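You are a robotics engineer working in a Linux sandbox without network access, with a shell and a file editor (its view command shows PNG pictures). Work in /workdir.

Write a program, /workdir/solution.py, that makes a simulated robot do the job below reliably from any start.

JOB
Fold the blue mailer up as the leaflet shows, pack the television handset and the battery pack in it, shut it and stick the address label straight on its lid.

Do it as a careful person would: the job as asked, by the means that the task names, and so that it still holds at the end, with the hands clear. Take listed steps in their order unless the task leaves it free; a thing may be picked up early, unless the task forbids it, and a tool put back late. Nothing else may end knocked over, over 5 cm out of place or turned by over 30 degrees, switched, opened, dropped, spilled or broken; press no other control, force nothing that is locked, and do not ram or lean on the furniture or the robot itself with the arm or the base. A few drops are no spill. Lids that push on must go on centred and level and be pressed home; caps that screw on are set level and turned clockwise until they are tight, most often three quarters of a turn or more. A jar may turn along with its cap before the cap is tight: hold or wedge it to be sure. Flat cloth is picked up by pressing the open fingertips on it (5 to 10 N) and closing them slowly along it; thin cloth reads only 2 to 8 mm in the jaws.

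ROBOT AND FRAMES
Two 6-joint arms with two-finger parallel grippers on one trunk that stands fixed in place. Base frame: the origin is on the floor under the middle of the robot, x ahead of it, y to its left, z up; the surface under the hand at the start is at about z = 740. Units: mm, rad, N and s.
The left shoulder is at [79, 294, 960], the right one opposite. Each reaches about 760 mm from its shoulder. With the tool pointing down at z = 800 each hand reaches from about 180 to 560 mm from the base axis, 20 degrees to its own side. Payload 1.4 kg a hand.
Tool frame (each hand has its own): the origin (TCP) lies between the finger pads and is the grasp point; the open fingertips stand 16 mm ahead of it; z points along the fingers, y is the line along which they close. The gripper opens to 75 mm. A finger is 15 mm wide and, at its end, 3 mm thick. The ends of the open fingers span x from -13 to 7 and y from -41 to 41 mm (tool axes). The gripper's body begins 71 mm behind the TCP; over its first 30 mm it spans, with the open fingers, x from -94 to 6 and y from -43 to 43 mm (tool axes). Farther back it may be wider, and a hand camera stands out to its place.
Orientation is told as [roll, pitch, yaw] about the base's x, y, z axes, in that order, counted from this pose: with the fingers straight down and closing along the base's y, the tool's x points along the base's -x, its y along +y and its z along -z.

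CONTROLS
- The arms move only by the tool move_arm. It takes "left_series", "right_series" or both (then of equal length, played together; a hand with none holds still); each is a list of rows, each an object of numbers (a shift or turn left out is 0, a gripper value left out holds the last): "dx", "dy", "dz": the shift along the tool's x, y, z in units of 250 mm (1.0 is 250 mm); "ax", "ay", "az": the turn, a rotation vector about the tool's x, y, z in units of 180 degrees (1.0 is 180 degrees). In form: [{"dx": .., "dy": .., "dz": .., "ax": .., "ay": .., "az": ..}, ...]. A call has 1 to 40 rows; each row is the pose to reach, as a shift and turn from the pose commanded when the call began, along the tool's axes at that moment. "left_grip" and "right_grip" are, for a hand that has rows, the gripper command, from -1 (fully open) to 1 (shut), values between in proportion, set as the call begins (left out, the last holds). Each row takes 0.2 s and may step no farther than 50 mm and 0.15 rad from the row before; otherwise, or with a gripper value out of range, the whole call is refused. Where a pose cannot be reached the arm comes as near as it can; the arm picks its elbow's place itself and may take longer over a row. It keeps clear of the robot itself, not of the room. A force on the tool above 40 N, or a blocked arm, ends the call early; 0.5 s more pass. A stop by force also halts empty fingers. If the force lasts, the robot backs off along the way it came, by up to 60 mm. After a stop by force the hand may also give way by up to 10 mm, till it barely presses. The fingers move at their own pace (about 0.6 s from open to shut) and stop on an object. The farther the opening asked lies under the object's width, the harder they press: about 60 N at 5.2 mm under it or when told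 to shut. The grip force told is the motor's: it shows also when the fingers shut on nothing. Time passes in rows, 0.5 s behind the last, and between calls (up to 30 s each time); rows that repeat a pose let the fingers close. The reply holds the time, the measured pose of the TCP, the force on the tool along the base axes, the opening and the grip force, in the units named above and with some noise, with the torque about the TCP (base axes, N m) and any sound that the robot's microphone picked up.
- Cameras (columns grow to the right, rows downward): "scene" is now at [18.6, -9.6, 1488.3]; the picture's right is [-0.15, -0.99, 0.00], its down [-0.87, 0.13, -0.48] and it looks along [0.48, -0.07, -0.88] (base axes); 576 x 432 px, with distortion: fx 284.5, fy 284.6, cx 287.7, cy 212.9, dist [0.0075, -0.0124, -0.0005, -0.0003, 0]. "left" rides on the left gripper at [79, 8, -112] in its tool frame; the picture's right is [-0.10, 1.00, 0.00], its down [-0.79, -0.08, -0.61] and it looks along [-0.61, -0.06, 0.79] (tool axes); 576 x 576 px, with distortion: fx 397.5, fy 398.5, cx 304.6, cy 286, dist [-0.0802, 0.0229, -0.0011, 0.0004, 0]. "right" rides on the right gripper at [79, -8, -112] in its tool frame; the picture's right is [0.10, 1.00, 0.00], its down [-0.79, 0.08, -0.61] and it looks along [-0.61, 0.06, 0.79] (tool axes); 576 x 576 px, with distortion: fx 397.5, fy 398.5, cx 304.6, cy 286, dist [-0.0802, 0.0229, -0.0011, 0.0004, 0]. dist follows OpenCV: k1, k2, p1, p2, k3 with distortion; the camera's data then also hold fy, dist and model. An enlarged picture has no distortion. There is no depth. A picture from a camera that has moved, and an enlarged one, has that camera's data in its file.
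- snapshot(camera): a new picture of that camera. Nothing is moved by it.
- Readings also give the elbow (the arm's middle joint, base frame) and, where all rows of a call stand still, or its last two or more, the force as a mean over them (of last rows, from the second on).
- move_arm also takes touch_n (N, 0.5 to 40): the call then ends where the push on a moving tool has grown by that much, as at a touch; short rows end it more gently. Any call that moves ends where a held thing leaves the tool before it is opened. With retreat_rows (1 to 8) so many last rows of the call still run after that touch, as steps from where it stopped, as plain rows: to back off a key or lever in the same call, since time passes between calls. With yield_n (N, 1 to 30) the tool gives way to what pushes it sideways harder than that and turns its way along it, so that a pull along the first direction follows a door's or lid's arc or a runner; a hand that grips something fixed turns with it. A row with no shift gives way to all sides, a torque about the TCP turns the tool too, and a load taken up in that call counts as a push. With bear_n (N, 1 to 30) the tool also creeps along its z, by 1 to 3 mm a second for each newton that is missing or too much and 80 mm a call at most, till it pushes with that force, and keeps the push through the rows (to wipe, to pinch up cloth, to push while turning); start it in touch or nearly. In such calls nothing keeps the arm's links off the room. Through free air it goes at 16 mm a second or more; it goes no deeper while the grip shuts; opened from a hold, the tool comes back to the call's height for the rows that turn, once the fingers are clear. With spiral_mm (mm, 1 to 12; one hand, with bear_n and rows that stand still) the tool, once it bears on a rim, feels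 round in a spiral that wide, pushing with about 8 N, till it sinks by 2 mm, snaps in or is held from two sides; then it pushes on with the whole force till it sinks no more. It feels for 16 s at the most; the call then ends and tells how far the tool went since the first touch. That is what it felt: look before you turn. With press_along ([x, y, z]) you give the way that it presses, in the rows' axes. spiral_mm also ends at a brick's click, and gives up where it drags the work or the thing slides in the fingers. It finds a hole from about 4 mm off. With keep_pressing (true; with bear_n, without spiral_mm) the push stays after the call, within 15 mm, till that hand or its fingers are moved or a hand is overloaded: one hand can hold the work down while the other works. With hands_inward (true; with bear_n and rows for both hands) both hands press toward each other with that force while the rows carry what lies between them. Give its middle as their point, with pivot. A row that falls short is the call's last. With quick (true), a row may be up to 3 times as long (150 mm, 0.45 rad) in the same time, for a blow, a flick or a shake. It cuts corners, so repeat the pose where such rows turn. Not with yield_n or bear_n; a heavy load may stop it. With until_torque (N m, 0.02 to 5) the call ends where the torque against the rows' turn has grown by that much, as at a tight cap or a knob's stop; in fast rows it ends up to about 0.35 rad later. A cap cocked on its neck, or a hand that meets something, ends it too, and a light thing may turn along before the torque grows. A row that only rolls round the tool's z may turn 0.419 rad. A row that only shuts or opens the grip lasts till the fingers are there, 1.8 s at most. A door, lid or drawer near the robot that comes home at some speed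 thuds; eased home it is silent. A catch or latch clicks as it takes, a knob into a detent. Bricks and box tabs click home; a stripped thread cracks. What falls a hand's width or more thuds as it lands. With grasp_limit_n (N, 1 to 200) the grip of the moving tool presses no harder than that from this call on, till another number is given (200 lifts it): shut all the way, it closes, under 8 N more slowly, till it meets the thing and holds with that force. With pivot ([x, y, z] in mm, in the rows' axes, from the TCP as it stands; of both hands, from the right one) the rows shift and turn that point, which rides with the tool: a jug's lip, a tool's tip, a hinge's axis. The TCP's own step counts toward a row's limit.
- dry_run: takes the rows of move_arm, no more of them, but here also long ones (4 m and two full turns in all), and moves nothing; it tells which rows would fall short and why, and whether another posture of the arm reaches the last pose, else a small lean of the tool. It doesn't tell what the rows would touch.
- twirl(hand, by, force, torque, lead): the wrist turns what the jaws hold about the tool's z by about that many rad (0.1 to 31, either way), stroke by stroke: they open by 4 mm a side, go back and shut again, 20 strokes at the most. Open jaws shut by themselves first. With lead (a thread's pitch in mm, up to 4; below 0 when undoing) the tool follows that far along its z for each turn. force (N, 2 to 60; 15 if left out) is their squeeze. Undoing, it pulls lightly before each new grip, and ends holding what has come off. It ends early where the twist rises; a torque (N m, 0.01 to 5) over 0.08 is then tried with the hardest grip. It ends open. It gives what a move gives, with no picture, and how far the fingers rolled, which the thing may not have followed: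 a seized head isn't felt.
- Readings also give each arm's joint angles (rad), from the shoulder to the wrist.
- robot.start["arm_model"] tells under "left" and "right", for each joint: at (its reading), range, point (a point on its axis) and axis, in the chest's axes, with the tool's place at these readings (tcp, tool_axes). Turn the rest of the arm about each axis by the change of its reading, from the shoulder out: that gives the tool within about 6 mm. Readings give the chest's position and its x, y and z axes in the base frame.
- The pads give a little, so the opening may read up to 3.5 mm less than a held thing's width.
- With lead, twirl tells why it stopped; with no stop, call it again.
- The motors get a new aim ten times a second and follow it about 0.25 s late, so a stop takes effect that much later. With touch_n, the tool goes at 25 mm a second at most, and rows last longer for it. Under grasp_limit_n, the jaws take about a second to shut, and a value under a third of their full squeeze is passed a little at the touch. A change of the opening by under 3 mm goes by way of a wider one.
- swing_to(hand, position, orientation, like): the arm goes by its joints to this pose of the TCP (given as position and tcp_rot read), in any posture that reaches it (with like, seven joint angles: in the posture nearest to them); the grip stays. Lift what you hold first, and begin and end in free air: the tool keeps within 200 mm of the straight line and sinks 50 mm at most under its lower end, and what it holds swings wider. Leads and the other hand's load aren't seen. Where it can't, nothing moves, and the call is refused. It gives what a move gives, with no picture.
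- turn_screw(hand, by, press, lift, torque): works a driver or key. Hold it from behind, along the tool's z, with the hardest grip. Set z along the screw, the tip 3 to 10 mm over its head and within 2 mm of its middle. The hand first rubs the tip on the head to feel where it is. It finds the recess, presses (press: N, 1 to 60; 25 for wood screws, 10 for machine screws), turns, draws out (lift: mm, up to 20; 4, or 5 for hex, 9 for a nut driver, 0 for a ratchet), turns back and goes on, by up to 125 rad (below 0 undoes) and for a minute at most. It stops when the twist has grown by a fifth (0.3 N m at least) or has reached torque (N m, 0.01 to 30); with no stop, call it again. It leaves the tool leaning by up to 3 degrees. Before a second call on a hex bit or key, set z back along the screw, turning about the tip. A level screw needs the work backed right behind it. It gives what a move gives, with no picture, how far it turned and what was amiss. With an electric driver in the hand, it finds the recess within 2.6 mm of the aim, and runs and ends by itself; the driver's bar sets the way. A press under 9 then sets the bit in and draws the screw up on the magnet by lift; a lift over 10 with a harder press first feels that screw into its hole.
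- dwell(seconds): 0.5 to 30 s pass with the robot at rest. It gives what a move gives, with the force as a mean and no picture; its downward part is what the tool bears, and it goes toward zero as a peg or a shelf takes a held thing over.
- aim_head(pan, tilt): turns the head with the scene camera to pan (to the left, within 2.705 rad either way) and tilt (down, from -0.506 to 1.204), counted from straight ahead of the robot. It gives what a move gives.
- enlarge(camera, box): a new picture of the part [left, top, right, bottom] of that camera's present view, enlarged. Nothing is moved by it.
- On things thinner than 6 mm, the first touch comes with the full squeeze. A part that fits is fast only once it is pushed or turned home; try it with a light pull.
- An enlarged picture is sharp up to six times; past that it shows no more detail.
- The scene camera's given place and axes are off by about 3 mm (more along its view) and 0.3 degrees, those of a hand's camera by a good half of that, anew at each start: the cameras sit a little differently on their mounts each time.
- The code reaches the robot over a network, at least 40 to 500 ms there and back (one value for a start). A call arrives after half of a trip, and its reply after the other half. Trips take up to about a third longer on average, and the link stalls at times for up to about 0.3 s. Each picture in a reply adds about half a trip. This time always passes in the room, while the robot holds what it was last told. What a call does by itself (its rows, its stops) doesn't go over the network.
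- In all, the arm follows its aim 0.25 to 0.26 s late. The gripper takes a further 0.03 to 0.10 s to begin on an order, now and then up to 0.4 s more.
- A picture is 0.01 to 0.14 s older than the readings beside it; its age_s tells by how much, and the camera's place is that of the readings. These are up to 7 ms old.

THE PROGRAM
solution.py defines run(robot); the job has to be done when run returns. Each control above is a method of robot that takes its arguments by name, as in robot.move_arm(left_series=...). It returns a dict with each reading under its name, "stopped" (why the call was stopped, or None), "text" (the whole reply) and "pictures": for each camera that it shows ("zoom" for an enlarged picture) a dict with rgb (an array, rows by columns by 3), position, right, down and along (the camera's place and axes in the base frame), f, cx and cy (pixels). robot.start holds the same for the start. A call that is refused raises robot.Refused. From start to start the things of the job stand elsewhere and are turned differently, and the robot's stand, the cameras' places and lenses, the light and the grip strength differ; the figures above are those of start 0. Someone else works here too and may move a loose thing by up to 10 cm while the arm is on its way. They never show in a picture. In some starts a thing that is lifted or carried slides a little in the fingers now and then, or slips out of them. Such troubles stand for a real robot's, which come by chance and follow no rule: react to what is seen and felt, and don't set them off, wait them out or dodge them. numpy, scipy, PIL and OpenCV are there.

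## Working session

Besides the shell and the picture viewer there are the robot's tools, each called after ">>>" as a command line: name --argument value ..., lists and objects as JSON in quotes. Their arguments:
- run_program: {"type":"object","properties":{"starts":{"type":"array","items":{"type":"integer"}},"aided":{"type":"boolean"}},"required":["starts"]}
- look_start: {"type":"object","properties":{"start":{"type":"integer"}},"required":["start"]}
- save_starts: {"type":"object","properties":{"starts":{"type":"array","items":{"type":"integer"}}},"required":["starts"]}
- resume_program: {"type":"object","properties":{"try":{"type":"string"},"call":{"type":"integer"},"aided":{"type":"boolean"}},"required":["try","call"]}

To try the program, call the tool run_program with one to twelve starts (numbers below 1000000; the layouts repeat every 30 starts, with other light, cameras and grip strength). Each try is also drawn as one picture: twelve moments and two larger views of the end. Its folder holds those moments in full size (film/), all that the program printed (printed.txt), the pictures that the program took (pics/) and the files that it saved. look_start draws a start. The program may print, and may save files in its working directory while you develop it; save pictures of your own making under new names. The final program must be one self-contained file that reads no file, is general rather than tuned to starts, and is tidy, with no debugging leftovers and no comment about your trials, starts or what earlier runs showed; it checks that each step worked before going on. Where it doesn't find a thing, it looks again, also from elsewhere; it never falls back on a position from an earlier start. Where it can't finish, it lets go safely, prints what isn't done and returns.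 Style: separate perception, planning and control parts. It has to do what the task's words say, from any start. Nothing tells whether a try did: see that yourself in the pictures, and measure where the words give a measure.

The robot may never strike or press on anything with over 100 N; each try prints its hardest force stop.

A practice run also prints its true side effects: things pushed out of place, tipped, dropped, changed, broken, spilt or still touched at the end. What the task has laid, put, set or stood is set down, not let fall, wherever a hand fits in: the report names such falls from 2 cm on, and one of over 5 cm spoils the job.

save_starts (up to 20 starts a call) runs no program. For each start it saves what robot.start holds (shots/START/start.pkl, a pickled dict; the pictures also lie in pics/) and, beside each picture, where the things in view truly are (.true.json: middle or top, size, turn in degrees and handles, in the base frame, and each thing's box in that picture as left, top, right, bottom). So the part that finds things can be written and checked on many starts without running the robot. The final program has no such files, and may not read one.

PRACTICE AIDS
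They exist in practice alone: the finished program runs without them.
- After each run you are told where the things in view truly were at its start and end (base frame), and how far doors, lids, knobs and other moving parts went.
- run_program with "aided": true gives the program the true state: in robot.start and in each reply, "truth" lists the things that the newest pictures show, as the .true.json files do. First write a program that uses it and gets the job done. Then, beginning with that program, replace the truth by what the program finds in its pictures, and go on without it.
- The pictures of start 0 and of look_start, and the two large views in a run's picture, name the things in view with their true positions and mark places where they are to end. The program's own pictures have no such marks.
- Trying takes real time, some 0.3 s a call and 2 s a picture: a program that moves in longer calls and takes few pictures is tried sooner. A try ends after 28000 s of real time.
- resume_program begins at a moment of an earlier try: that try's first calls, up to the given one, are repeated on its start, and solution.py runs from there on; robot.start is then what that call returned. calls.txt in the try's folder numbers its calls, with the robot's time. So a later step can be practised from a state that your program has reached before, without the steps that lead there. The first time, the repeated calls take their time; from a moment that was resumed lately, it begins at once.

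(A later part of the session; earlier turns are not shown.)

```bash
cd /workdir; cat src/c_planning.py
```

```text
# ======================================================================================
# Planning: where the fingers go to fold, pack and label
# ======================================================================================

TIP = vec(1, 0, 16)         # the end of the shut fingers in the tool's frame
OPEN = 75.0
SHOULDER = vec(79, 294)     # the left one
TABLE_FRICTION = 0.45
CREASE_GIVES = 15.0         # the angle from which a fresh crease keeps some of its fold
CREASE_MOMENT = 1.1         # N mm for each mm of a crease, once it gives
FRONT_EDGE = vec(-26, -114.5)
FLAT_PLACE = Place(300, 70, -90)    # where the flat blank is clear of the trunk and the leaflet
WORK_PLACE = Place(407, 70, -90)    # where the mailer is folded once its lid is off the table
WING_PLACES = {RIGHT: Place(400, 50, -92), LEFT: Place(400, -30, -88)}   # where a hand can turn a wing
LID_PLACES = {RIGHT: Place(400, 70, -122), LEFT: Place(400, -50, -58)}   # where it can straddle the lid
SHUT_PLACE = Place(390, 10, -92)
WING_FOLD = 110.0           # how far a wing is turned before it is pressed flat
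FLAP_FOLD = 116.0           # how far the tuck flap is creased
FLAT_GAP = 12.0             # the opening at which a wing is squeezed onto the lid
TUCK_GAP = 56.0             # the opening at which the fingers straddle the flap's crease
TABS = 2                    # of each side wall
WALL_STOP = 139.0           # how far a wall folds before its ears meet the card


@dataclass
class Way:
    """A pose of the tool, told by where its point `at` is, and the push it exerts there."""
    point: np.ndarray
    axes: np.ndarray
    force: np.ndarray = field(default_factory=lambda: np.zeros(3))
    at: np.ndarray = field(default_factory=TIP.copy)
    rows: int = 1

    @property
    def tcp(self):
        return self.point - self.axes @ self.at

    def moved(self, shift=0.0, force=(0, 0, 0), rows=1):
        return Way(self.point + shift, self.axes, vec(*force), self.at, rows)

    def toward(self, other, share):
        point = self.tcp + self.axes @ other.at
        return Way(point + (other.point - point) * share,
                   self.axes @ rotation(rotvec(self.axes.T @ other.axes) * share),
                   self.force + (other.force - self.force) * share, other.at)


def tool(camera, lean=0.0, toward=None):
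    """Tool axes with the camera on the given side and the fingers leaning `toward`."""
    camera = unit(camera)
    axes = np.column_stack([camera, np.cross(-UP, camera), -UP])
    return turn(unit(np.cross(-UP, camera if toward is None else toward)), lean) @ axes


def leading(axes, direction):
    """The point of the shut fingers' end that is foremost in a direction."""
    x, y, _ = direction @ axes
    return TIP + vec(7 * np.tanh(6 * x), 3 * np.tanh(6 * y), 0)


def crease_length(name):
    panel = PANELS[name]
    on_hinge = np.abs((panel.outline - panel.hinge) @ np.cross(panel.axis, UP)) < 0.5
    return np.ptp(panel.outline[on_hinge] @ panel.axis)


def lever_of(name, point):
    """How far a point (u, v) of a panel is from the panel's crease."""
    panel = PANELS[name]
    return abs((vec(*point, 0) - panel.hinge) @ np.cross(panel.axis, UP))


def rest_after(angle):
    """The angle to which a crease springs back after a brief fold."""
    return 0.55 * (angle - CREASE_GIVES)


def crease_moment(name, angle, rest):
    """What a crease pushes back with (N mm): a spring up to its farthest fold, then it gives."""
    farthest = CREASE_GIVES + max(rest / 0.55, rest)
    share = np.clip((angle - rest) / (farthest - rest), 0, 1)
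    return crease_length(name) * share * CREASE_MOMENT


@dataclass
class Mailer:
    place: Place
    angles: dict

    def way(self, point, axes, force=(0, 0, 0), at=TIP, rows=1):
        """A way given in the mailer's frame."""
        frame = self.place.axes
        return Way(self.place.world(point), frame @ axes, frame @ vec(*force), vec(*at), rows)

    def bent(self, changes):
        return Mailer(self.place, {**self.angles, **changes})

    def slope(self, name, edge):
        """How far a panel's free edge has risen from the table, as an angle."""
        rise = folded(self.angles, name, (*edge, 0))[2] / lever_of(name, edge)
        return np.degrees(np.arcsin(np.clip(rise, 0, 1)))

    def push(self, name, point, angle, axes, load=1.0, clear=0.0, at=None):
        """The fingers on the outside of a panel (`clear` mm off it), folding it to an angle."""
        frame, shift = panel_frames({**self.angles, name: angle})[name]
        flat = vec(*point, -clear)
        force = load * crease_moment(name, angle, self.angles[name]) / lever_of(name, point)
        normal = frame @ UP
        return self.way(frame @ flat + shift, axes, normal * force,
                        leading(axes, normal) if at is None else at)

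    def push_edge(self, name, edge, angle, axes, thrust, overlap=0.0, gap=0.0, load=1.0):
        """A finger's back on a panel's free edge, thrusting it toward its crease as it rises.

        The finger reaches `overlap` mm past the edge; once the panel leans away from the finger,
        it is the tip that pushes, on the panel's face.
        """
        frame = panel_frames({**self.angles, name: angle})[name][0]
        flat_inward = np.cross(PANELS[name].axis, UP)
        inward, normal = frame @ flat_inward, frame @ UP
        ahead = np.sign(flat_inward @ axes[:, 1])
        tip = leading(axes, flat_inward) + vec(0, ahead * gap / 2, 0)
        shaft = unit(vec(0, ahead * 0.19, -1))
        if normal @ axes @ shaft < 0:
            return self.push(name, edge + flat_inward[:2] * overlap, angle, axes, load, at=tip)
        way = self.push(name, edge, angle, axes, load, at=tip + shaft * overlap)
        thrust *= min(normal @ axes @ shaft * 2, 1)
        return way.moved(force=way.force + self.place.axes @ inward * thrust)


def heading(degrees):
    return vec(cos(degrees), sin(degrees), 0)


def between(first, last, step=14.0):
    """Even steps after the first value, up to the last."""
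    return np.linspace(first, last, int(np.ceil(abs(last - first) / step)) + 1)[1:]


def prying(mailer, name, edge, slope, axes):
    """A finger that raises a panel by its edge; an inner wall bends at three creases."""
    mailer, thrust = mailer.bent({name: 0.0}), np.interp(slope, (25, 54), (9.5, 3))
    if name[0] == "inner":
        outer = np.interp(slope, (20, 54), (0, 12))
        slope = (slope - outer) / 2
        mailer = mailer.bent({("outer", name[1]): outer, ("top", name[1]): slope})
    return mailer.push_edge(name, edge, slope, axes, thrust)


def holding(mailer, side):
    """A hand that holds the base down, leaning in over its own side wall."""
    u, lean = (38, 30) if mailer.angles["outer", side] > 60 else (45, 33)
    return mailer.way((u * side, 0, CARD), tool(side * U, lean, -side * U), -15 * UP)


def resisting(holder, way):
    """A holding hand that takes up its share of the other hand's push."""
    return holder.moved(force=holder.force - 0.6 * way.force * (1, 1, 0))


def on_wing(mailer, wall, lid=0.0, load=1.0):
    """The right fingers shut on the right wing, holding the back wall and the lid at two angles."""
    wing = np.interp(wall, (0, 70), (48, 20))
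    frame, shift = panel_frames({"back": wall, "lid": lid, ("wing", RIGHT): wing})["wing", RIGHT]
    axes = frame @ turn(UP, 8) @ tool(-V, 90, -U)
    tip = frame @ vec(109, 176, CARD / 2) + shift
    moment = crease_moment("back", wall, mailer.angles["back"]) + 1
    moment += np.interp(wall, (WALL_STOP - 10, WALL_STOP + 7), (0, 200))
    force = (moment + crease_moment("lid", -lid, -mailer.angles["lid"])) / 61
    line = folded({"back": wall}, "back", (tip[0], 54 + moment / force, CARD / 2))
    return mailer.way(line, axes, force * load * turn(U, wall) @ UP, TIP + (line - tip) @ axes)


def tipping(mailer, angle):
    """The right fingers on the lid, tipping the blank back about its back crease."""
    point = folded(mailer.angles, "lid", (35, 165, CARD))
    return mailer.way(V * 54 + turn(U, -angle) @ (point - V * 54), tool(U, 30, V))


def at_front_wall(angle):
    """The axes of the left hand at the front wall: it leans outward, and over as the wall folds."""
    share = np.interp(angle, (55, 110), (0, 1))
    return turn(U, 29 + 10 * share) @ turn(V, -22) @ tool(heading(184 - 18 * share))


def behind_front_wall(mailer, angle, load=1.0):
    """The left fingers behind the front wall as it folds."""
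    thrust, overlap = load * np.interp(angle, (45, 70), (5, 0)), np.interp(angle, (40, 80), (15, 20))
    return mailer.push_edge("front", FRONT_EDGE, angle, at_front_wall(angle), thrust, overlap, load=load)


def behind_ear(mailer, side, angle, load=1.0, clear=0.0):
    """The fingers under the lid's wing, pushing a back ear forward; its wall gives a little."""
    ear = ("back ear", side)
    wall = np.interp(angle - mailer.angles[ear], (0, 20), (mailer.angles["back"], 93))
    return mailer.bent({"back": wall}).push(ear, (side * 133, 76), angle, tool(-V, 58, -side * U), load, clear)


def on_ear(mailer, wall, side, angle):
    """The fingers shut on an ear from above, holding it at an angle and its wall near upright."""
    back, lean, upright = (1, 32, 88) if wall == "back" else (-1, 0, 85)
    stand = np.interp(angle, (20, 100), (mailer.angles[wall], upright))
    frame, shift = panel_frames({wall: stand, (wall + " ear", side): angle})[wall + " ear", side]
    camera, ahead = side * back * U, -back * V
    axes = turn(UP, -side * back * lean) @ np.column_stack([camera, np.cross(ahead, camera), ahead])
    return mailer.way(frame @ vec(side * (127 - 2 * back), back * 83, CARD / 2) + shift, frame @ axes)


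def at_side_wall(side, forward=4.0, inward=4.0):
    return turn(V, inward * side) @ tool(-V, forward, V)


# Strokes that roll a side wall: the opening, and for each way the inner fingertip's u and w,
# the hand's lean and the push's u and w.
WEDGE = (0, ((196, 54, 18, -3, 0), (188, 40, 38, -2.5, 0), (175, 21, 43, -2.5, 0), (161, 12, 43, -3, 0)))
LIFT = (0, ((150, 28, 40, -1.5, 1.5), (132, 44, 37, -2, 1), (108, 54, 37, -2.5, 0), (103, 72, 42, -2, 1),
            (94, 84, 50, -2, 0.5), (80, 82, 62, -2.5, -1), (70, 72, 70, -2.5, -2)))
STRADDLE = (62, ((134, 76, 40, 0, 0), (92, 78, 40, -1, 0), (56, 78, 38, -2.5, 0)))
TUCK = ((56, ((50, 66, 25, -2.5, -2),)), (50, ((52, 53, 10, -1.5, -3),)),
        (45, ((55, 40, 3, 0, -2),)), (34, ((66, 28, 0, 0, -2),)), (20, ((80, 25, 0, 0, -2),)))


def rolling(mailer, side, stroke):
    gap, ways = stroke
    return [mailer.way((side * u, 0, w), at_side_wall(side, np.interp(u, (111, 186), (13, 4)), lean),
                       (side * out, 0, up), TIP + vec(0, side * (gap / 2 + 1), 0), 3)
            for u, w, lean, out, up in ways]


def ironing(mailer, side, inward, press, rows=3, lean=71.0):
    """The back of the lower finger on the ridge of a raised side wall."""
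    return mailer.way((94 * side, 0, 64), at_side_wall(side, 10, lean), (-inward * side, 0, -press),
                      TIP + vec(0, -7.2 * side, -24), rows)


def pinching(mailer, side, height, push, rows=5):
    """The fingers on both faces of a rolled side wall, pushing down."""
    return mailer.way((95 * side, -4, height), at_side_wall(side, 13, 0), -push * UP, rows=rows)


# How a thing is packed: its widths across the axes that may be gripped, the fingers' pitch, the
# camera's heading in the mailer's frame, the v at which it is lowered and laid down, and its roll.
PACKING = {HANDSET: ({0: HANDSET.width}, 0, 180, 8, 25, 8),
           BATTERY: ({90: BATTERY.length}, 12, 270, -27, -20, 0)}
WIDTHS = {HANDSET: {0: HANDSET.width}, BATTERY: {0: BATTERY.width, 90: BATTERY.length}}
Grasp = namedtuple("Grasp", "camera pitch width")


def grasps(place, across, pitches):
    """Grasps of a lying thing, given its widths across some of its axes, least leaning first."""
    options = [Grasp((place.yaw + axis + half) % 360, pitch, width) for pitch in pitches
               for axis, width in across.items() for half in (0, 180)]
    return sorted(options, key=lambda g: 2 * abs(g.pitch) + 0.3 * abs(g.camera - 170) + g.width)


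def on_thing(point, grasp, height=0.0):
    """The fingers astride a thing whose underside is at a point or some way above it."""
    side = heading(grasp.camera)
    axes = tool(side, grasp.pitch, -side)
    lowest = 7 if grasp.pitch >= 0 else -9
    return Way(point + (lowest - 1) * side + (3 + height) * UP, axes, at=TIP + lowest * U)


def carrying(points, grasp, camera):
    """Ways through points, with the camera going round by the robot's side to a new heading."""
    lengths = np.cumsum(np.linalg.norm(np.diff(points, axis=0)[:, :2], axis=1)) + 1
    lengths = np.r_[0, lengths] / lengths[-1]
    shares = np.unique(np.r_[lengths, 0.35, 0.7])
    return [on_thing(vec(*(np.interp(share, lengths, axis) for axis in np.transpose(points))),
                     grasp._replace(camera=grasp.camera + (camera - grasp.camera) * share))
            for share in shares]


def on_side_wall(mailer, side, height=40.0):
    """The fingers on both faces of a locked side wall, clear of the lid."""
    return mailer.way((95 * side, -8, height), at_side_wall(side, 32, 0))


def on_flap(mailer, angle, load=1.0):
    """The right fingers shut on the tuck flap from its side; the lid goes back as it folds."""
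    rest = mailer.angles["lid"]
    lid = rest + load * np.interp(angle, (30, FLAP_FOLD), (0, 1)) * (27 - mailer.angles["back"] - rest)
    frame, shift = panel_frames({**mailer.angles, "lid": lid, "flap": angle})["flap"]
    return mailer.way(frame @ vec(54, 238, CARD / 2) + shift, frame @ at_lid_edge(RIGHT, 32))


def at_lid_edge(side, skew):
    """Tool axes, in the flat blank's frame, of fingers that come at the lid from one side."""
    return turn(UP, skew * side) @ tool(-V, 90, -side * U)


def on_raised_wing(mailer, side, angle):
    """The fingers shut on a wing of the raised lid."""
    frame, shift = panel_frames({**mailer.angles, ("wing", side): angle})["wing", side]
    return mailer.way(frame @ vec(112 * side, 176, CARD / 2) + shift, frame @ at_lid_edge(side, 6))


def astride_lid(mailer, side, ahead, height, gap, push=0.0):
    """One finger behind the lid and the other over its inside, `ahead` mm past a wing's crease."""
    frame, shift = panel_frames(mailer.angles)["lid"]
    return mailer.way(frame @ vec((87 - ahead) * side, 165, height) + shift, frame @ at_lid_edge(side, 16),
                      -side * U * push, TIP + vec(0, side * gap / 2, 0), 2)


def on_lid(mailer, slope, point, load=1.0, clear=0.0):
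    """The left fingers on the outside of the lid, which they bring over to a slope."""
    wall = np.interp(load * (slope - mailer.angles["back"] - mailer.angles["lid"]), (0, 20),
                     (mailer.angles["back"], 91))
    axes = tool(-V, np.interp(slope, (60, 150), (70, 45)), U)
    return mailer.bent({"back": wall}).push("lid", point, slope - wall, axes, load, clear)


def on_wall_top(mailer, side, v):
    """A finger laid across a side wall's top, where it holds the tray down clear of the lid."""
    axes = turn(UP, -20 * side) @ tool(-V, 68, -side * U)
    return mailer.way((98 * side, v, 63), axes, -16 * UP, TIP + vec(0, -4.4 * side, -7.5))


def astride_flap(mailer, slope, angle, lever, load=1.0, press=0.0):
    """The right hand's front fingertip on the tuck flap and its other fingertip on the lid."""
    angles = {"back": 90, "lid": slope - 90, "flap": angle}
    frames = panel_frames(angles)
    front, corner = folded(angles, "flap", (22, 220 + lever, 0)), folded(angles, "lid", (22, 220, 0))
    along = -frames["lid"][0] @ V
    foot = corner + along * ((front - corner) @ along)
    back = foot + along * np.sqrt(TUCK_GAP ** 2 - np.sum((front - foot) ** 2))
    across = unit(front - back)
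    force = frames["lid"][0] @ UP * press
    if load:
        force += frames["flap"][0] @ UP * load * crease_moment("flap", angle, mailer.angles["flap"]) / lever
    return mailer.way((front + back) / 2, np.column_stack([U, across, np.cross(U, across)]), force)


LabelGrasp = namedtuple("LabelGrasp", "camera pitch skew")
LABEL_SPOT = vec(22, 0, 61)         # the label's middle on the shut lid, as the leaflet shows it
LABEL_FREE = 67.0                   # how much of the label stands out of the fingers


def label_grasps():
    """Grasps of the label's free end, each with a place for the box; the easiest come first."""
    places = (SHUT_PLACE, Place(395, -15, -75), Place(395, -25, -58), Place(395, -30, -42))
    options = [(LabelGrasp(camera, pitch, skew), place) for camera in SIDES for pitch in (42, 50, 58)
               for skew in (0, 18, -18, 34, -34) for place in places]
    return sorted(options, key=lambda o: o[0].pitch + 0.3 * abs(o[0].skew) + 0.15 * (o[1].yaw + 92))


def at_label(grasp, pitch):
    """Tool axes of fingers that slope down along the label, one above it and one below."""
    return tool(grasp.camera * U, 90 - pitch, V) @ turn(V, grasp.skew)


def on_label(label, grasp):
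    """Ways to the label's free end: before it, astride it, lifting it, and shut on it."""
    frame, axes = Mailer(replace(label, yaw=label.yaw + 90), {}), at_label(grasp, grasp.pitch)
    along = vec(0, cos(grasp.pitch), -sin(grasp.pitch))
    astride, bend = vec(0, -28, LABEL.top), vec(0, -15, LABEL.top)
    return [frame.way(point, axes) for point in (astride - 45 * along, astride, astride + 7 * UP, bend - 10 * along)]


def laying_label(mailer, grasp, slope):
    """The fingers with the label, whose far end stays on the lid as its slope lessens."""
    chord = LABEL_FREE - 1.5 * (1 - slope / 46)
    return mailer.way(LABEL_SPOT + vec(0, LABEL.length / 2 - chord * cos(slope), 3 + chord * sin(slope)),
                      at_label(grasp, 42))


def route(start, goal, hindrance, low, cell):
    """Places through which the flat blank slides to a goal over the least hindrance."""
    radius, yaws = int(310 / cell), goal.yaw + np.arange(0, 360, 10.0)
    padded = np.pad(hindrance.astype(np.float32), radius)
    x, y = (low[i] + cell * np.arange(hindrance.shape[i]) for i in range(2))
    rows, columns = (x > 245) & (x < 485), (y > -205) & (y < 155)
    toll = 1 + np.array([cv2.matchTemplate(padded, cv2.dilate(
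        blank_mask(yaw, cell, radius), np.ones((3, 3))).astype(np.float32), cv2.TM_CCORR
    )[rows][:, columns] for yaw in yaws]).clip(0)
    nodes = np.stack(np.meshgrid(yaws, x[rows], y[columns], indexing="ij"), -1).reshape(-1, 3)
    index = np.arange(toll.size).reshape(toll.shape)
    graph = sparse.csr_matrix((toll.size, toll.size))
    for step in list(np.ndindex(3, 3, 3))[:13]:
        step = np.array(step) - 1
        a, b = (grid[:, 1:-1, 1:-1].ravel() for grid in (index, np.roll(index, step, (0, 1, 2))))
        cost = np.linalg.norm(step * (2.5, 1, 1)) * (toll.ravel()[a] + toll.ravel()[b])
        graph += sparse.csr_matrix((cost, (a, b)), graph.shape)
    inner = index[:, 1:-1, 1:-1].ravel()
    first, last = (inner[(np.abs(wrap(nodes[inner, 0] - p.yaw))
                          + np.abs(nodes[inner, 1:] - (p.x, p.y)).sum(1)).argmin()]
                   for p in (start, goal))
    toward, path = dijkstra(graph, False, last, True)[1], [first]
    while path[-1] != last:
        path.append(toward[path[-1]])
    places = [start] + [Place(*nodes[i, [1, 2, 0]]) for i in path[2:-1:2]] + [goal]
    turns = np.unwrap([place.yaw for place in places], period=360)
    return [replace(place, yaw=yaw) for place, yaw in zip(places, turns)]


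def dragging(side, spot):
    """The axes of a hand that presses on a spot, leaning so that friction does not wedge it down."""
    reach = np.linalg.norm(spot[:2] - SHOULDER * (1, -side))
    lean = np.interp(reach, (400, 600), (-14, 22)) + np.interp(spot[0], (205, 245), (-10, 0))
    return turn(V, -lean) @ tool(-side * V, 14, side * V)


def drag_points(path):
    """Two points of the blank that stay side by side and within reach along a path."""
    middle = Place(max(p.x for p in path), path[0].y, (path[0].yaw + path[-1].yaw) / 2)
    nearer = np.clip(middle.x - 420, 0, 35)
    inside = cv2.erode(blank_mask(0, 1.0, 300), np.ones((27, 27)))
    points = {}
    for side in SIDES:
        trials = [middle.axes.T @ vec(-nearer, -y * side, CARD) for y in range(135, 60, -5)]
        points[side] = next((p for p in trials if inside[int(p[0]) + 300, int(p[1]) + 300]),
                            trials[-1])
    return points


def viewing(point, target):
    """A way at a point from which the hand's camera has the target in view."""
    away = (point - target) * (1, 1, 0) - vec(90, 0, 0)
    pitch = np.degrees(np.arctan2(np.linalg.norm(away), point[2] - target[2] + 128))
    return Way(point, tool(away, np.clip(pitch - 38, 0, 25), -unit(away)))


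def first_stations(place):
    """Pairs of poses from which both hands see the blank, wherever it lies."""
    return [{side: viewing(vec(x, -y * side, TABLE + height), place.world(V * 60))
             for side in SIDES} for x, y, height in ((390, 230, 130), (300, 130, 120), (250, 240, 190))]


def working_stations(place):
    """Pairs of poses like those of the folding, from which the hands see the blank."""
    mailer = Mailer(replace(WORK_PLACE, x=place.x + 65), {})

    def poses(side):
        out = side * U
        return [mailer.way((150 * side, 0, 110), tool(out - 0.2 * V, 10, -out)),
                mailer.way((130 * side, -20, 120), tool(-0.8 * out - 0.6 * V, 35)),
                mailer.way((100 * side, -60, 110), tool(-V, 40, -out)),
                mailer.way((110 * side, -90, 120), tool(0.5 * out - V, 20, V - 0.5 * out))]
    return [dict(zip(SIDES, pair)) for pair in zip(*map(poses, SIDES))]


def watching(place, side):
    """A pose beside the mailer from which the hand's camera sees all of it."""
    frame = Place(np.clip(place.x, 345, 430), np.clip(place.y, -60, 90), -90)
    return Mailer(frame, {}).way((230 * side, -40, 130), tool(-V, 50, -side * U))


def in_the_way(thing, place):
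    """Whether a thing lies where the blank and the hands will need the table."""
    return any(x < 610 and y < 335 for x, y, _ in place.world(corners(thing)))


def free_spot(thing, others, reachable):
    """Where a thing is laid aside: within easy reach, and clear of the other things."""
    def room(spot):
        gaps = [np.abs(place.world(corners(other) * share)[:, :2] - spot) - corners(thing)[0, :2]
                for other, place in others.items() for share in (0, 0.5, 1)]
        return reachable(vec(*spot, TABLE)), min([45] + [gap.max(1).min() for gap in gaps])

    spots = [vec(x, y) for y in (378, 440) for x in (335, 385, 435, 475)]
    return max(spots if thing is HANDSET else spots[3::-1] + spots[4:], key=room)
```

```bash
cd /workdir; cat src/d_control.py src/a_geometry.py
```

```text
# ======================================================================================
# Control: the two hands
# ======================================================================================

STIFFNESS = vec(80, 80, 80, 10, 10, 10) * 1000      # of the joints, N mm / rad
FRICTION = vec(350, 1050, 950, 70, 70, 70)          # of the joints, N mm
MOST_BEND = vec(142, 0.43)                          # mm, rad: beyond it an arm counts as blocked
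MOST_ROWS = 40

TRUNK = vec(153, 851)                               # front and top of the trunk's plate
HULL = np.array([(87, 0, -122, 32), (0, 0, 0, 26), (0, 0, -40, 45), (-44, 0, -110, 50),
                 (-44, 0, -166, 50)] + [(x, y, -80, 29) for x in (-81, -5) for y in (-50, 50)])

Row = namedtuple("Row", "tcp axes goal drift way")


def apart(a, b):
    """Distance and angle (rad) between two poses."""
    return np.linalg.norm(a.tcp - b.tcp), np.linalg.norm(rotvec(a.axes.T @ b.axes))


def blend(a, b, share):
    """A row part of the way from one row to the next."""
    twist = rotvec(a.axes.T @ b.axes)
    return b._replace(tcp=a.tcp + (b.tcp - a.tcp) * share, axes=a.axes @ rotation(twist * share))


def trunk_gap(tcp, axes):
    """The room between the trunk and balls that enclose the hand."""
    out = (tcp + HULL[:, :3] @ axes.T)[:, ::2] - TRUNK
    return (np.linalg.norm(out.clip(0), axis=1) + out.max(1).clip(None, 0) - HULL[:, 3]).min()


class Hand:
    """One arm: what it reads, how far off that reading is, and what it was last told."""

    def __init__(self, side, start):
        self.side, self.name = side, HAND_NAME[side]
        self.arm = Arm(start["arm_model"][self.name], vec(*start["chest position"]))
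        self.offset = np.zeros(6)
        self.sag = np.zeros(6)
        self.lead = np.zeros(6)
        self.astray = False
        self.read(start)
        self.resync()

    def read(self, reply):
        self.read_tcp = vec(*reply[self.name + "_position"])
        self.read_axes = (Rotation.from_euler("xyz", reply[self.name + "_tcp_rot"]).as_matrix()
                          @ TOOL_DOWN)
        joints = vec(*reply[self.name + "_joint angles"])[Arm.MOVING]
        self.joints = self.arm.solve(self.read_tcp, self.read_axes, joints)[0]
        self.force = vec(*reply[self.name + "_wrist_force"])
        self.gap = reply[self.name + "_finger_gap"]

    def pose(self):
        return self.arm.pose(self.joints + self.offset)

    def point(self, at=TIP):
        tcp, axes = self.pose()
        return tcp + axes @ at

    @property
    def way(self):
        return self.told.way

    def push(self):
        """The force that the fingers exert, judged by how far the joints are deflected."""
        command = self.arm.solve(self.told.tcp, self.told.axes, self.joints)[0]
        torque = STIFFNESS * (command - self.joints - self.sag) - FRICTION * self.told.drift
        levers = self.arm.jacobian(self.joints + self.offset, self.way.at)[:3].T
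        return np.linalg.lstsq(levers / FRICTION[:, None], torque / FRICTION, rcond=None)[0]

    def slack(self, way):
        """How many degrees the joints are from their limits at a way; below zero out of reach."""
        joints, start = self.arm.home, Way(*self.arm.pose(self.arm.home), at=np.zeros(3))
        for share in (0.3, 0.6, 1):
            stage = start.toward(way, share)
            joints, error = self.arm.solve(stage.tcp, stage.axes, joints)
        joints = joints - self.offset
        room = np.degrees(np.minimum(joints - self.arm.low, self.arm.high - joints).min())
        return min(room - error, trunk_gap(way.tcp, way.axes))

    def resync(self):
        """After a stop the arm's aim is where it stands."""
        way = Way(self.point(), self.pose()[1])
        self.told = Row(self.read_tcp, self.read_axes, self.joints, np.zeros(6), way)

    def fall_short(self, rows, short):
        """A call ended between two rows: the arm's aim is known only roughly."""
        share = np.clip(1 - short / max(apart(*rows)[0], 0.1), 0, 1)
        self.told, self.astray = blend(*rows, share), True

    def recalibrate(self, offset):
        self.offset = offset
        tcp, axes = self.arm.pose(self.told.goal + offset)
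        self.told = self.told._replace(way=Way(tcp + axes @ TIP, axes))

    def learn_sag(self):
        self.sag = np.clip(self.sag + 0.6 * (self.told.goal - self.joints), -0.03, 0.03)

    def learn_lead(self):
        """Aim beyond the present way by what the joints lag, for as long as the push lasts."""
        self.lead = np.clip(self.lead + self.told.goal - self.joints, -0.2, 0.2)

    def plan(self, ways):
        """Commands that make the soft joints follow the ways and push as they say."""
        goal, drift, rows = self.told.goal, self.told.drift, []
        low, high = self.arm.low + 0.02, self.arm.high - 0.02
        for way in ways:
            true, error = self.arm.solve(way.tcp, way.axes, goal + self.offset)
            if error > 6:
                raise Setback(f"the {self.name} hand does not reach {way.point.round()}")
            drift = np.clip(drift + (true - self.offset - goal) / 0.004, -1, 1)
            goal = true - self.offset
            jacobian = self.arm.jacobian(true, way.at)
            bend = jacobian[:3].T @ way.force / STIFFNESS
            strain = np.linalg.norm((jacobian @ bend).reshape(2, 3), axis=1) / MOST_BEND
            self.lead = self.lead * way.force.any()
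            command = goal + self.sag + self.lead + bend / max(*strain, 1) + FRICTION * drift / STIFFNESS
            rows.append(Row(*self.arm.pose(np.clip(command, low, high)), goal, drift, way))
        return rows

    def series(self, rows):
        tcp, axes = self.told.tcp, self.told.axes
        steps = [np.r_[axes.T @ (row.tcp - tcp) / 250, rotvec(axes.T @ row.axes) / np.pi]
                 for row in rows]
        return [dict(zip(("dx", "dy", "dz", "ax", "ay", "az"), step.tolist())) for step in steps]


class Body:
    """Moves both hands along ways given in the base frame."""

    def __init__(self, robot):
        self.robot = robot
        self.hands = {side: Hand(side, robot.start) for side in SIDES}
        self.clicks = 0

    def call(self, name, **arguments):
        try:
            reply = getattr(self.robot, name)(**arguments)
        except self.robot.Refused as refusal:
            raise Setback(f"the robot refused: {refusal}") from refusal
        if "left_position" in reply:
            for hand in self.hands.values():
                hand.read(reply)
        self.clicks += "".join(re.findall(r"heard:.*", reply["text"])).count("click")
        trace(self, name, reply)  # DEV
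        return reply

    def wait(self, seconds):
        self.call("dwell", seconds=seconds)

    def go(self, ways, gaps=None, step=30.0, free=False, **options):
        """Play the ways of one or both hands together; `free` says that they end in free air."""
        gaps = gaps or {}
        ways = {**{side: [self.hands[side].way] for side in gaps}, **ways}
        rows = self._rows(self._interpolated(ways, step))
        check_rows(self, rows)  # DEV
        grips = {HAND_NAME[side] + "_grip": 1 - 2 * gap / OPEN for side, gap in gaps.items()}
        most = MOST_ROWS
        most = DEV.pop("chunk", most)  # DEV
        for first in range(0, len(next(iter(rows.values()))), most):
            part = {side: rows[side][first:first + most] for side in rows}
            series = {HAND_NAME[s] + "_series": self.hands[s].series(part[s]) for s in part}
            before = {side: self.hands[side].told for side in part}
            for side in part:
                self.hands[side].told = part[side][-1]
            reply = self.call("move_arm", **series, **grips, **options)
            if reply["stopped"]:
                for hand in self.hands.values():
                    hand.resync()
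                raise (Slip if "left the tool" in reply["stopped"] else Setback)(reply["stopped"])
            short = re.search(r"out of reach.*?\(row (\d+):.*?short by ([\d.]+) mm", reply["text"])
            if short:
                index = int(short[1]) - 1
                for side in part:
                    self.hands[side].fall_short(([before[side]] + part[side])[index:index + 2],
                                                float(short[2]))
                if first + index < len(rows[side]) - 3:
                    raise Setback("a hand could not follow its way")
        if free:
            for side in rows:
                self.settle(self.hands[side])

    def insist(self, ways, gaps=None, **options):
        """Go on to the ends of the ways even if card that lay between the fingers gives way."""
        for _ in range(4):
            try:
                return self.go(ways, gaps, **options)
            except Slip:
                ways = {side: track[-1:] for side, track in ways.items()}

    def settle(self, hand):
        """In free air: restore the arm's aim if a row fell short, else learn how it sags."""
        if hand.astray:
            angles = Rotation.from_matrix(hand.told.axes @ TOOL_DOWN).as_euler("xyz")
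            self.call("swing_to", hand=hand.name, position=hand.told.tcp.tolist(),
                      orientation=angles.tolist(), like=np.insert(hand.joints, 2, 0).tolist())
            hand.astray = False
        else:
            hand.learn_sag()

    def _interpolated(self, ways, step):
        legs = max(map(len, ways.values()))
        tracks = {side: [self.hands[side].way] + track + track[-1:] * (legs - len(track))
                  for side, track in ways.items()}
        fine = {side: [] for side in ways}
        for leg in range(legs):
            pairs = {side: track[leg:leg + 2] for side, track in tracks.items()}
            count = 1
            for a, b in pairs.values():
                shift, angle = apart(a, b)
                count = max(count, b.rows if b is not a else 1, shift / step, angle / 0.12,
                            np.linalg.norm(a.force - b.force) / 5)
            count = int(np.ceil(count))
            for side, (a, b) in pairs.items():
                fine[side] += [a.toward(b, (i + 1) / count) for i in range(count)]
        return fine

    def _rows(self, ways):
        plans = {side: self.hands[side].plan(track) for side, track in ways.items()}
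        rows = {side: [self.hands[side].told] for side in plans}
        for targets in zip(*plans.values()):
            strides = [apart(rows[side][-1], row) for side, row in zip(plans, targets)]
            count = int(np.ceil(max(max(shift / 48, angle / 0.145, 1) for shift, angle in strides)))
            for side, row in zip(plans, targets):
                last = rows[side][-1]
                rows[side] += [blend(last, row, (i + 1) / count) for i in range(count)]
        return {side: track[1:] + track[-1:] for side, track in rows.items()}


class Eyes:
    """Takes pictures, with the cameras' poses corrected."""

    def __init__(self, body):
        self.body = body
        pictures = body.robot.start["pictures"]
        self.calibration = Calibration(body.hands, pictures)
        self.overview = Picture(pictures["scene"])

    def scene(self, points=None):
        """The head's view, enlarged to the given points."""
        if points is None:
            data = self.body.call("snapshot", camera="scene")["pictures"]["scene"]
            self.overview = Picture(data)
        else:
            pixels, size = self.overview.project(points), self.overview.size
            low = np.clip(pixels.min(0) - 10, 0, size - 40)
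            high = np.clip(pixels.max(0) + 10, low + 40, size)
            box = np.r_[low, high].round().astype(int).tolist()
            data = self.body.call("enlarge", camera="scene", box=box)["pictures"]["zoom"]
        return self.calibration.picture(Calibration.SCENE, data)

    def hand(self, side):
        name = HAND_NAME[side]
        return self.calibration.picture(side, self.body.call("snapshot", camera=name)["pictures"][name])
"""Fold the blue mailer, pack the handset and the battery pack, shut it and label it.

Lengths are in mm, forces in N and angles in degrees unless a name says otherwise.
The mailer's frame has u along its long side (to the right when the lid points away
from the robot), v toward the lid and w up from the table.
"""
import re
from collections import Counter, namedtuple
from contextlib import suppress
from copy import copy
from dataclasses import dataclass, field, replace
from functools import partial

import cv2
import numpy as np
from scipy import ndimage, sparse
from scipy.optimize import least_squares
from scipy.sparse.csgraph import dijkstra
from scipy.spatial.transform import Rotation


class Setback(Exception):
    """A step did not work; it may be tried again."""


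class Slip(Setback):
    """What the fingers held has left them."""


# ======================================================================================
# Geometry: frames, the mailer's panels and the arms
# ======================================================================================

TABLE = 740.0
CARD = 2.2
LEFT, RIGHT = -1, 1
SIDES = (RIGHT, LEFT)
HAND_NAME = {LEFT: "left", RIGHT: "right"}
U, V, UP = np.eye(3)
TOOL_DOWN = np.diag([-1.0, 1.0, -1.0])


def vec(*values):
    return np.array(values, float)


def unit(v):
    return v / np.linalg.norm(v, axis=-1, keepdims=True)


def rotation(rotvec):
    """Rotation matrix of a rotation vector in rad."""
    angle = np.sqrt(np.dot(rotvec, rotvec))
    if angle < 1e-12:
        return np.eye(3)
    x, y, z = np.asarray(rotvec) / angle
    cross = np.array([[0, -z, y], [z, 0, -x], [-y, x, 0]])
    return np.eye(3) + np.sin(angle) * cross + (1 - np.cos(angle)) * cross @ cross


def rotvec(matrix):
    return Rotation.from_matrix(matrix).as_rotvec()


def turn(axis, degrees):
    return rotation(np.radians(degrees) * axis)


def cos(degrees):
    return np.cos(np.radians(degrees))


def sin(degrees):
    return np.sin(np.radians(degrees))


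def wrap(degrees, period=360.0):
    return (degrees + period / 2) % period - period / 2


@dataclass
class Place:
    """Where a thing lies on the table."""
    x: float
    y: float
    yaw: float

    @property
    def axes(self):
        return turn(UP, self.yaw)

    @property
    def origin(self):
        return vec(self.x, self.y, TABLE)

    def world(self, points):
        return np.asarray(points, float) @ self.axes.T + self.origin

    def local(self, points):
        return (points - self.origin) @ self.axes

    def distance(self, other):
        return np.hypot(self.x - other.x, self.y - other.y)


Panel = namedtuple("Panel", "parent hinge axis outline")


def _panels():
    """The blank's panels, parents first, with their outlines as it lies flat."""
    panels = {}

    def add(name, parent, hinge, axis, outline):
        flat = np.array([(u, v, CARD / 2) for u, v in outline], float)
        if np.cross(flat, np.roll(flat, -1, 0))[:, 2].sum() < 0:
            flat = flat[::-1]
        panels[name] = Panel(parent, vec(*hinge, CARD / 2), axis, flat)

    def across(half):
        return half + [(-u, v) for u, v in half[::-1]]

    def along(side, half):
        return [(side * u, v) for u, v in half + [(u, -v) for u, v in half[::-1]]]

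    add("base", None, (0, 0), U, across([(98.3, -54), (98.3, 54)]))
    add("front", "base", (0, -54), -U, across([(95, -54), (95, -114.5), (10.3, -114.5)]))
    add("back", "base", (0, 54), U, across([(95, 54), (95, 115.2)]))
    add("lid", "back", (0, 115.2), U, across([(87, 115.2), (87, 220)]))
    corner = [(62 + 20 * cos(a), 253.3 + 20 * sin(a)) for a in (0, 30, 60, 90)]
    add("flap", "lid", (0, 220), U, across([(82, 220)] + corner))
    ear = [(95, 56.8), (141.5, 56.8), (144.2, 59.5), (144.2, 97), (119.5, 110.5), (95, 112.3)]
    wing = [(87, 117.3), (97, 119.5), (107, 124.5), (117, 133), (126, 143.5), (133, 153.5),
            (138.5, 163), (138.5, 194), (87, 211.5)]
    for s in SIDES:
        add(("front ear", s), "front", (95 * s, 0), -s * V, [(s * u, -v) for u, v in ear])
        add(("back ear", s), "back", (95 * s, 0), -s * V, [(s * u, v) for u, v in ear])
        add(("wing", s), "lid", (87 * s, 0), -s * V, [(s * u, v) for u, v in wing])
        add(("outer", s), "base", (98.3 * s, 0), -s * V, along(s, [(98.3, 55), (159.3, 55)]))
        add(("top", s), ("outer", s), (159.3 * s, 0), -s * V, along(s, [(159.3, 52), (166, 51.6)]))
        add(("inner", s), ("top", s), (166 * s, 0), -s * V, along(s, [(166, 51.6), (224.5, 48.3)]))
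    return panels


PANELS = _panels()


def panel_frames(angles):
    """For each panel the rotation and shift that take its flat points to the folded ones."""
    frames = {"base": (np.eye(3), np.zeros(3))}
    for name, panel in PANELS.items():
        if panel.parent is not None:
            axes, shift = frames[panel.parent]
            fold = turn(panel.axis, angles.get(name, 0.0))
            frames[name] = axes @ fold, shift + axes @ (panel.hinge - fold @ panel.hinge)
    return frames


def folded(angles, name, point):
    """Where a point (u, v, w) of the flat blank, on the given panel, is after folding."""
    axes, shift = panel_frames(angles)[name]
    return axes @ np.asarray(point, float) + shift


class Arm:
    """Kinematics of one arm's six moving joints (rad), from the robot's own model."""
    MOVING = [0, 1, 3, 4, 5, 6]

    def __init__(self, model, chest):
        self.home = np.array(model["at"])[self.MOVING]
        self.low, self.high = np.array(model["range"])[self.MOVING].T
        self.points = np.array(model["point"])[self.MOVING] + chest
        self.axes = unit(np.array(model["axis"])[self.MOVING])
        self.tcp = np.array(model["tcp"]) + chest
        self.tool = Rotation.from_matrix(np.array(model["tool_axes"]).T).as_matrix()

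    def chain(self, q):
        """The TCP, the tool's axes, and a point on each joint's axis with that axis."""
        total, shift, points, axes = np.eye(3), np.zeros(3), [], []
        for point, axis, angle in zip(self.points, self.axes, q - self.home):
            points.append(total @ point + shift)
            axes.append(total @ axis)
            step = rotation(axis * angle)
            shift = shift + total @ (point - step @ point)
            total = total @ step
        return total @ self.tcp + shift, total @ self.tool, np.array(points), np.array(axes)

    def pose(self, q):
        return self.chain(q)[:2]

    def jacobian(self, q, at):
        tcp, tool, points, axes = self.chain(q)
        return np.vstack([np.cross(axes, tcp + tool @ at - points).T, axes.T])

    def solve(self, tcp, tool, q):
        """The joint angles near q that reach a pose, and what is left of the error."""
        weights = vec(1, 1, 1, 200, 200, 200)
        for _ in range(40):
            now, now_tool, points, axes = self.chain(q)
            error = np.r_[tcp - now, rotvec(tool @ now_tool.T)] * weights
            if np.abs(error).max() < 0.03:
                break
            jacobian = np.vstack([np.cross(axes, now - points).T, axes.T]) * weights[:, None]
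            step = np.linalg.solve(jacobian.T @ jacobian + 25 * np.eye(6), jacobian.T @ error)
            q = np.clip(q + step * min(1, 0.5 / np.abs(step).max()), self.low, self.high)
        return q, np.abs(error).max()
```

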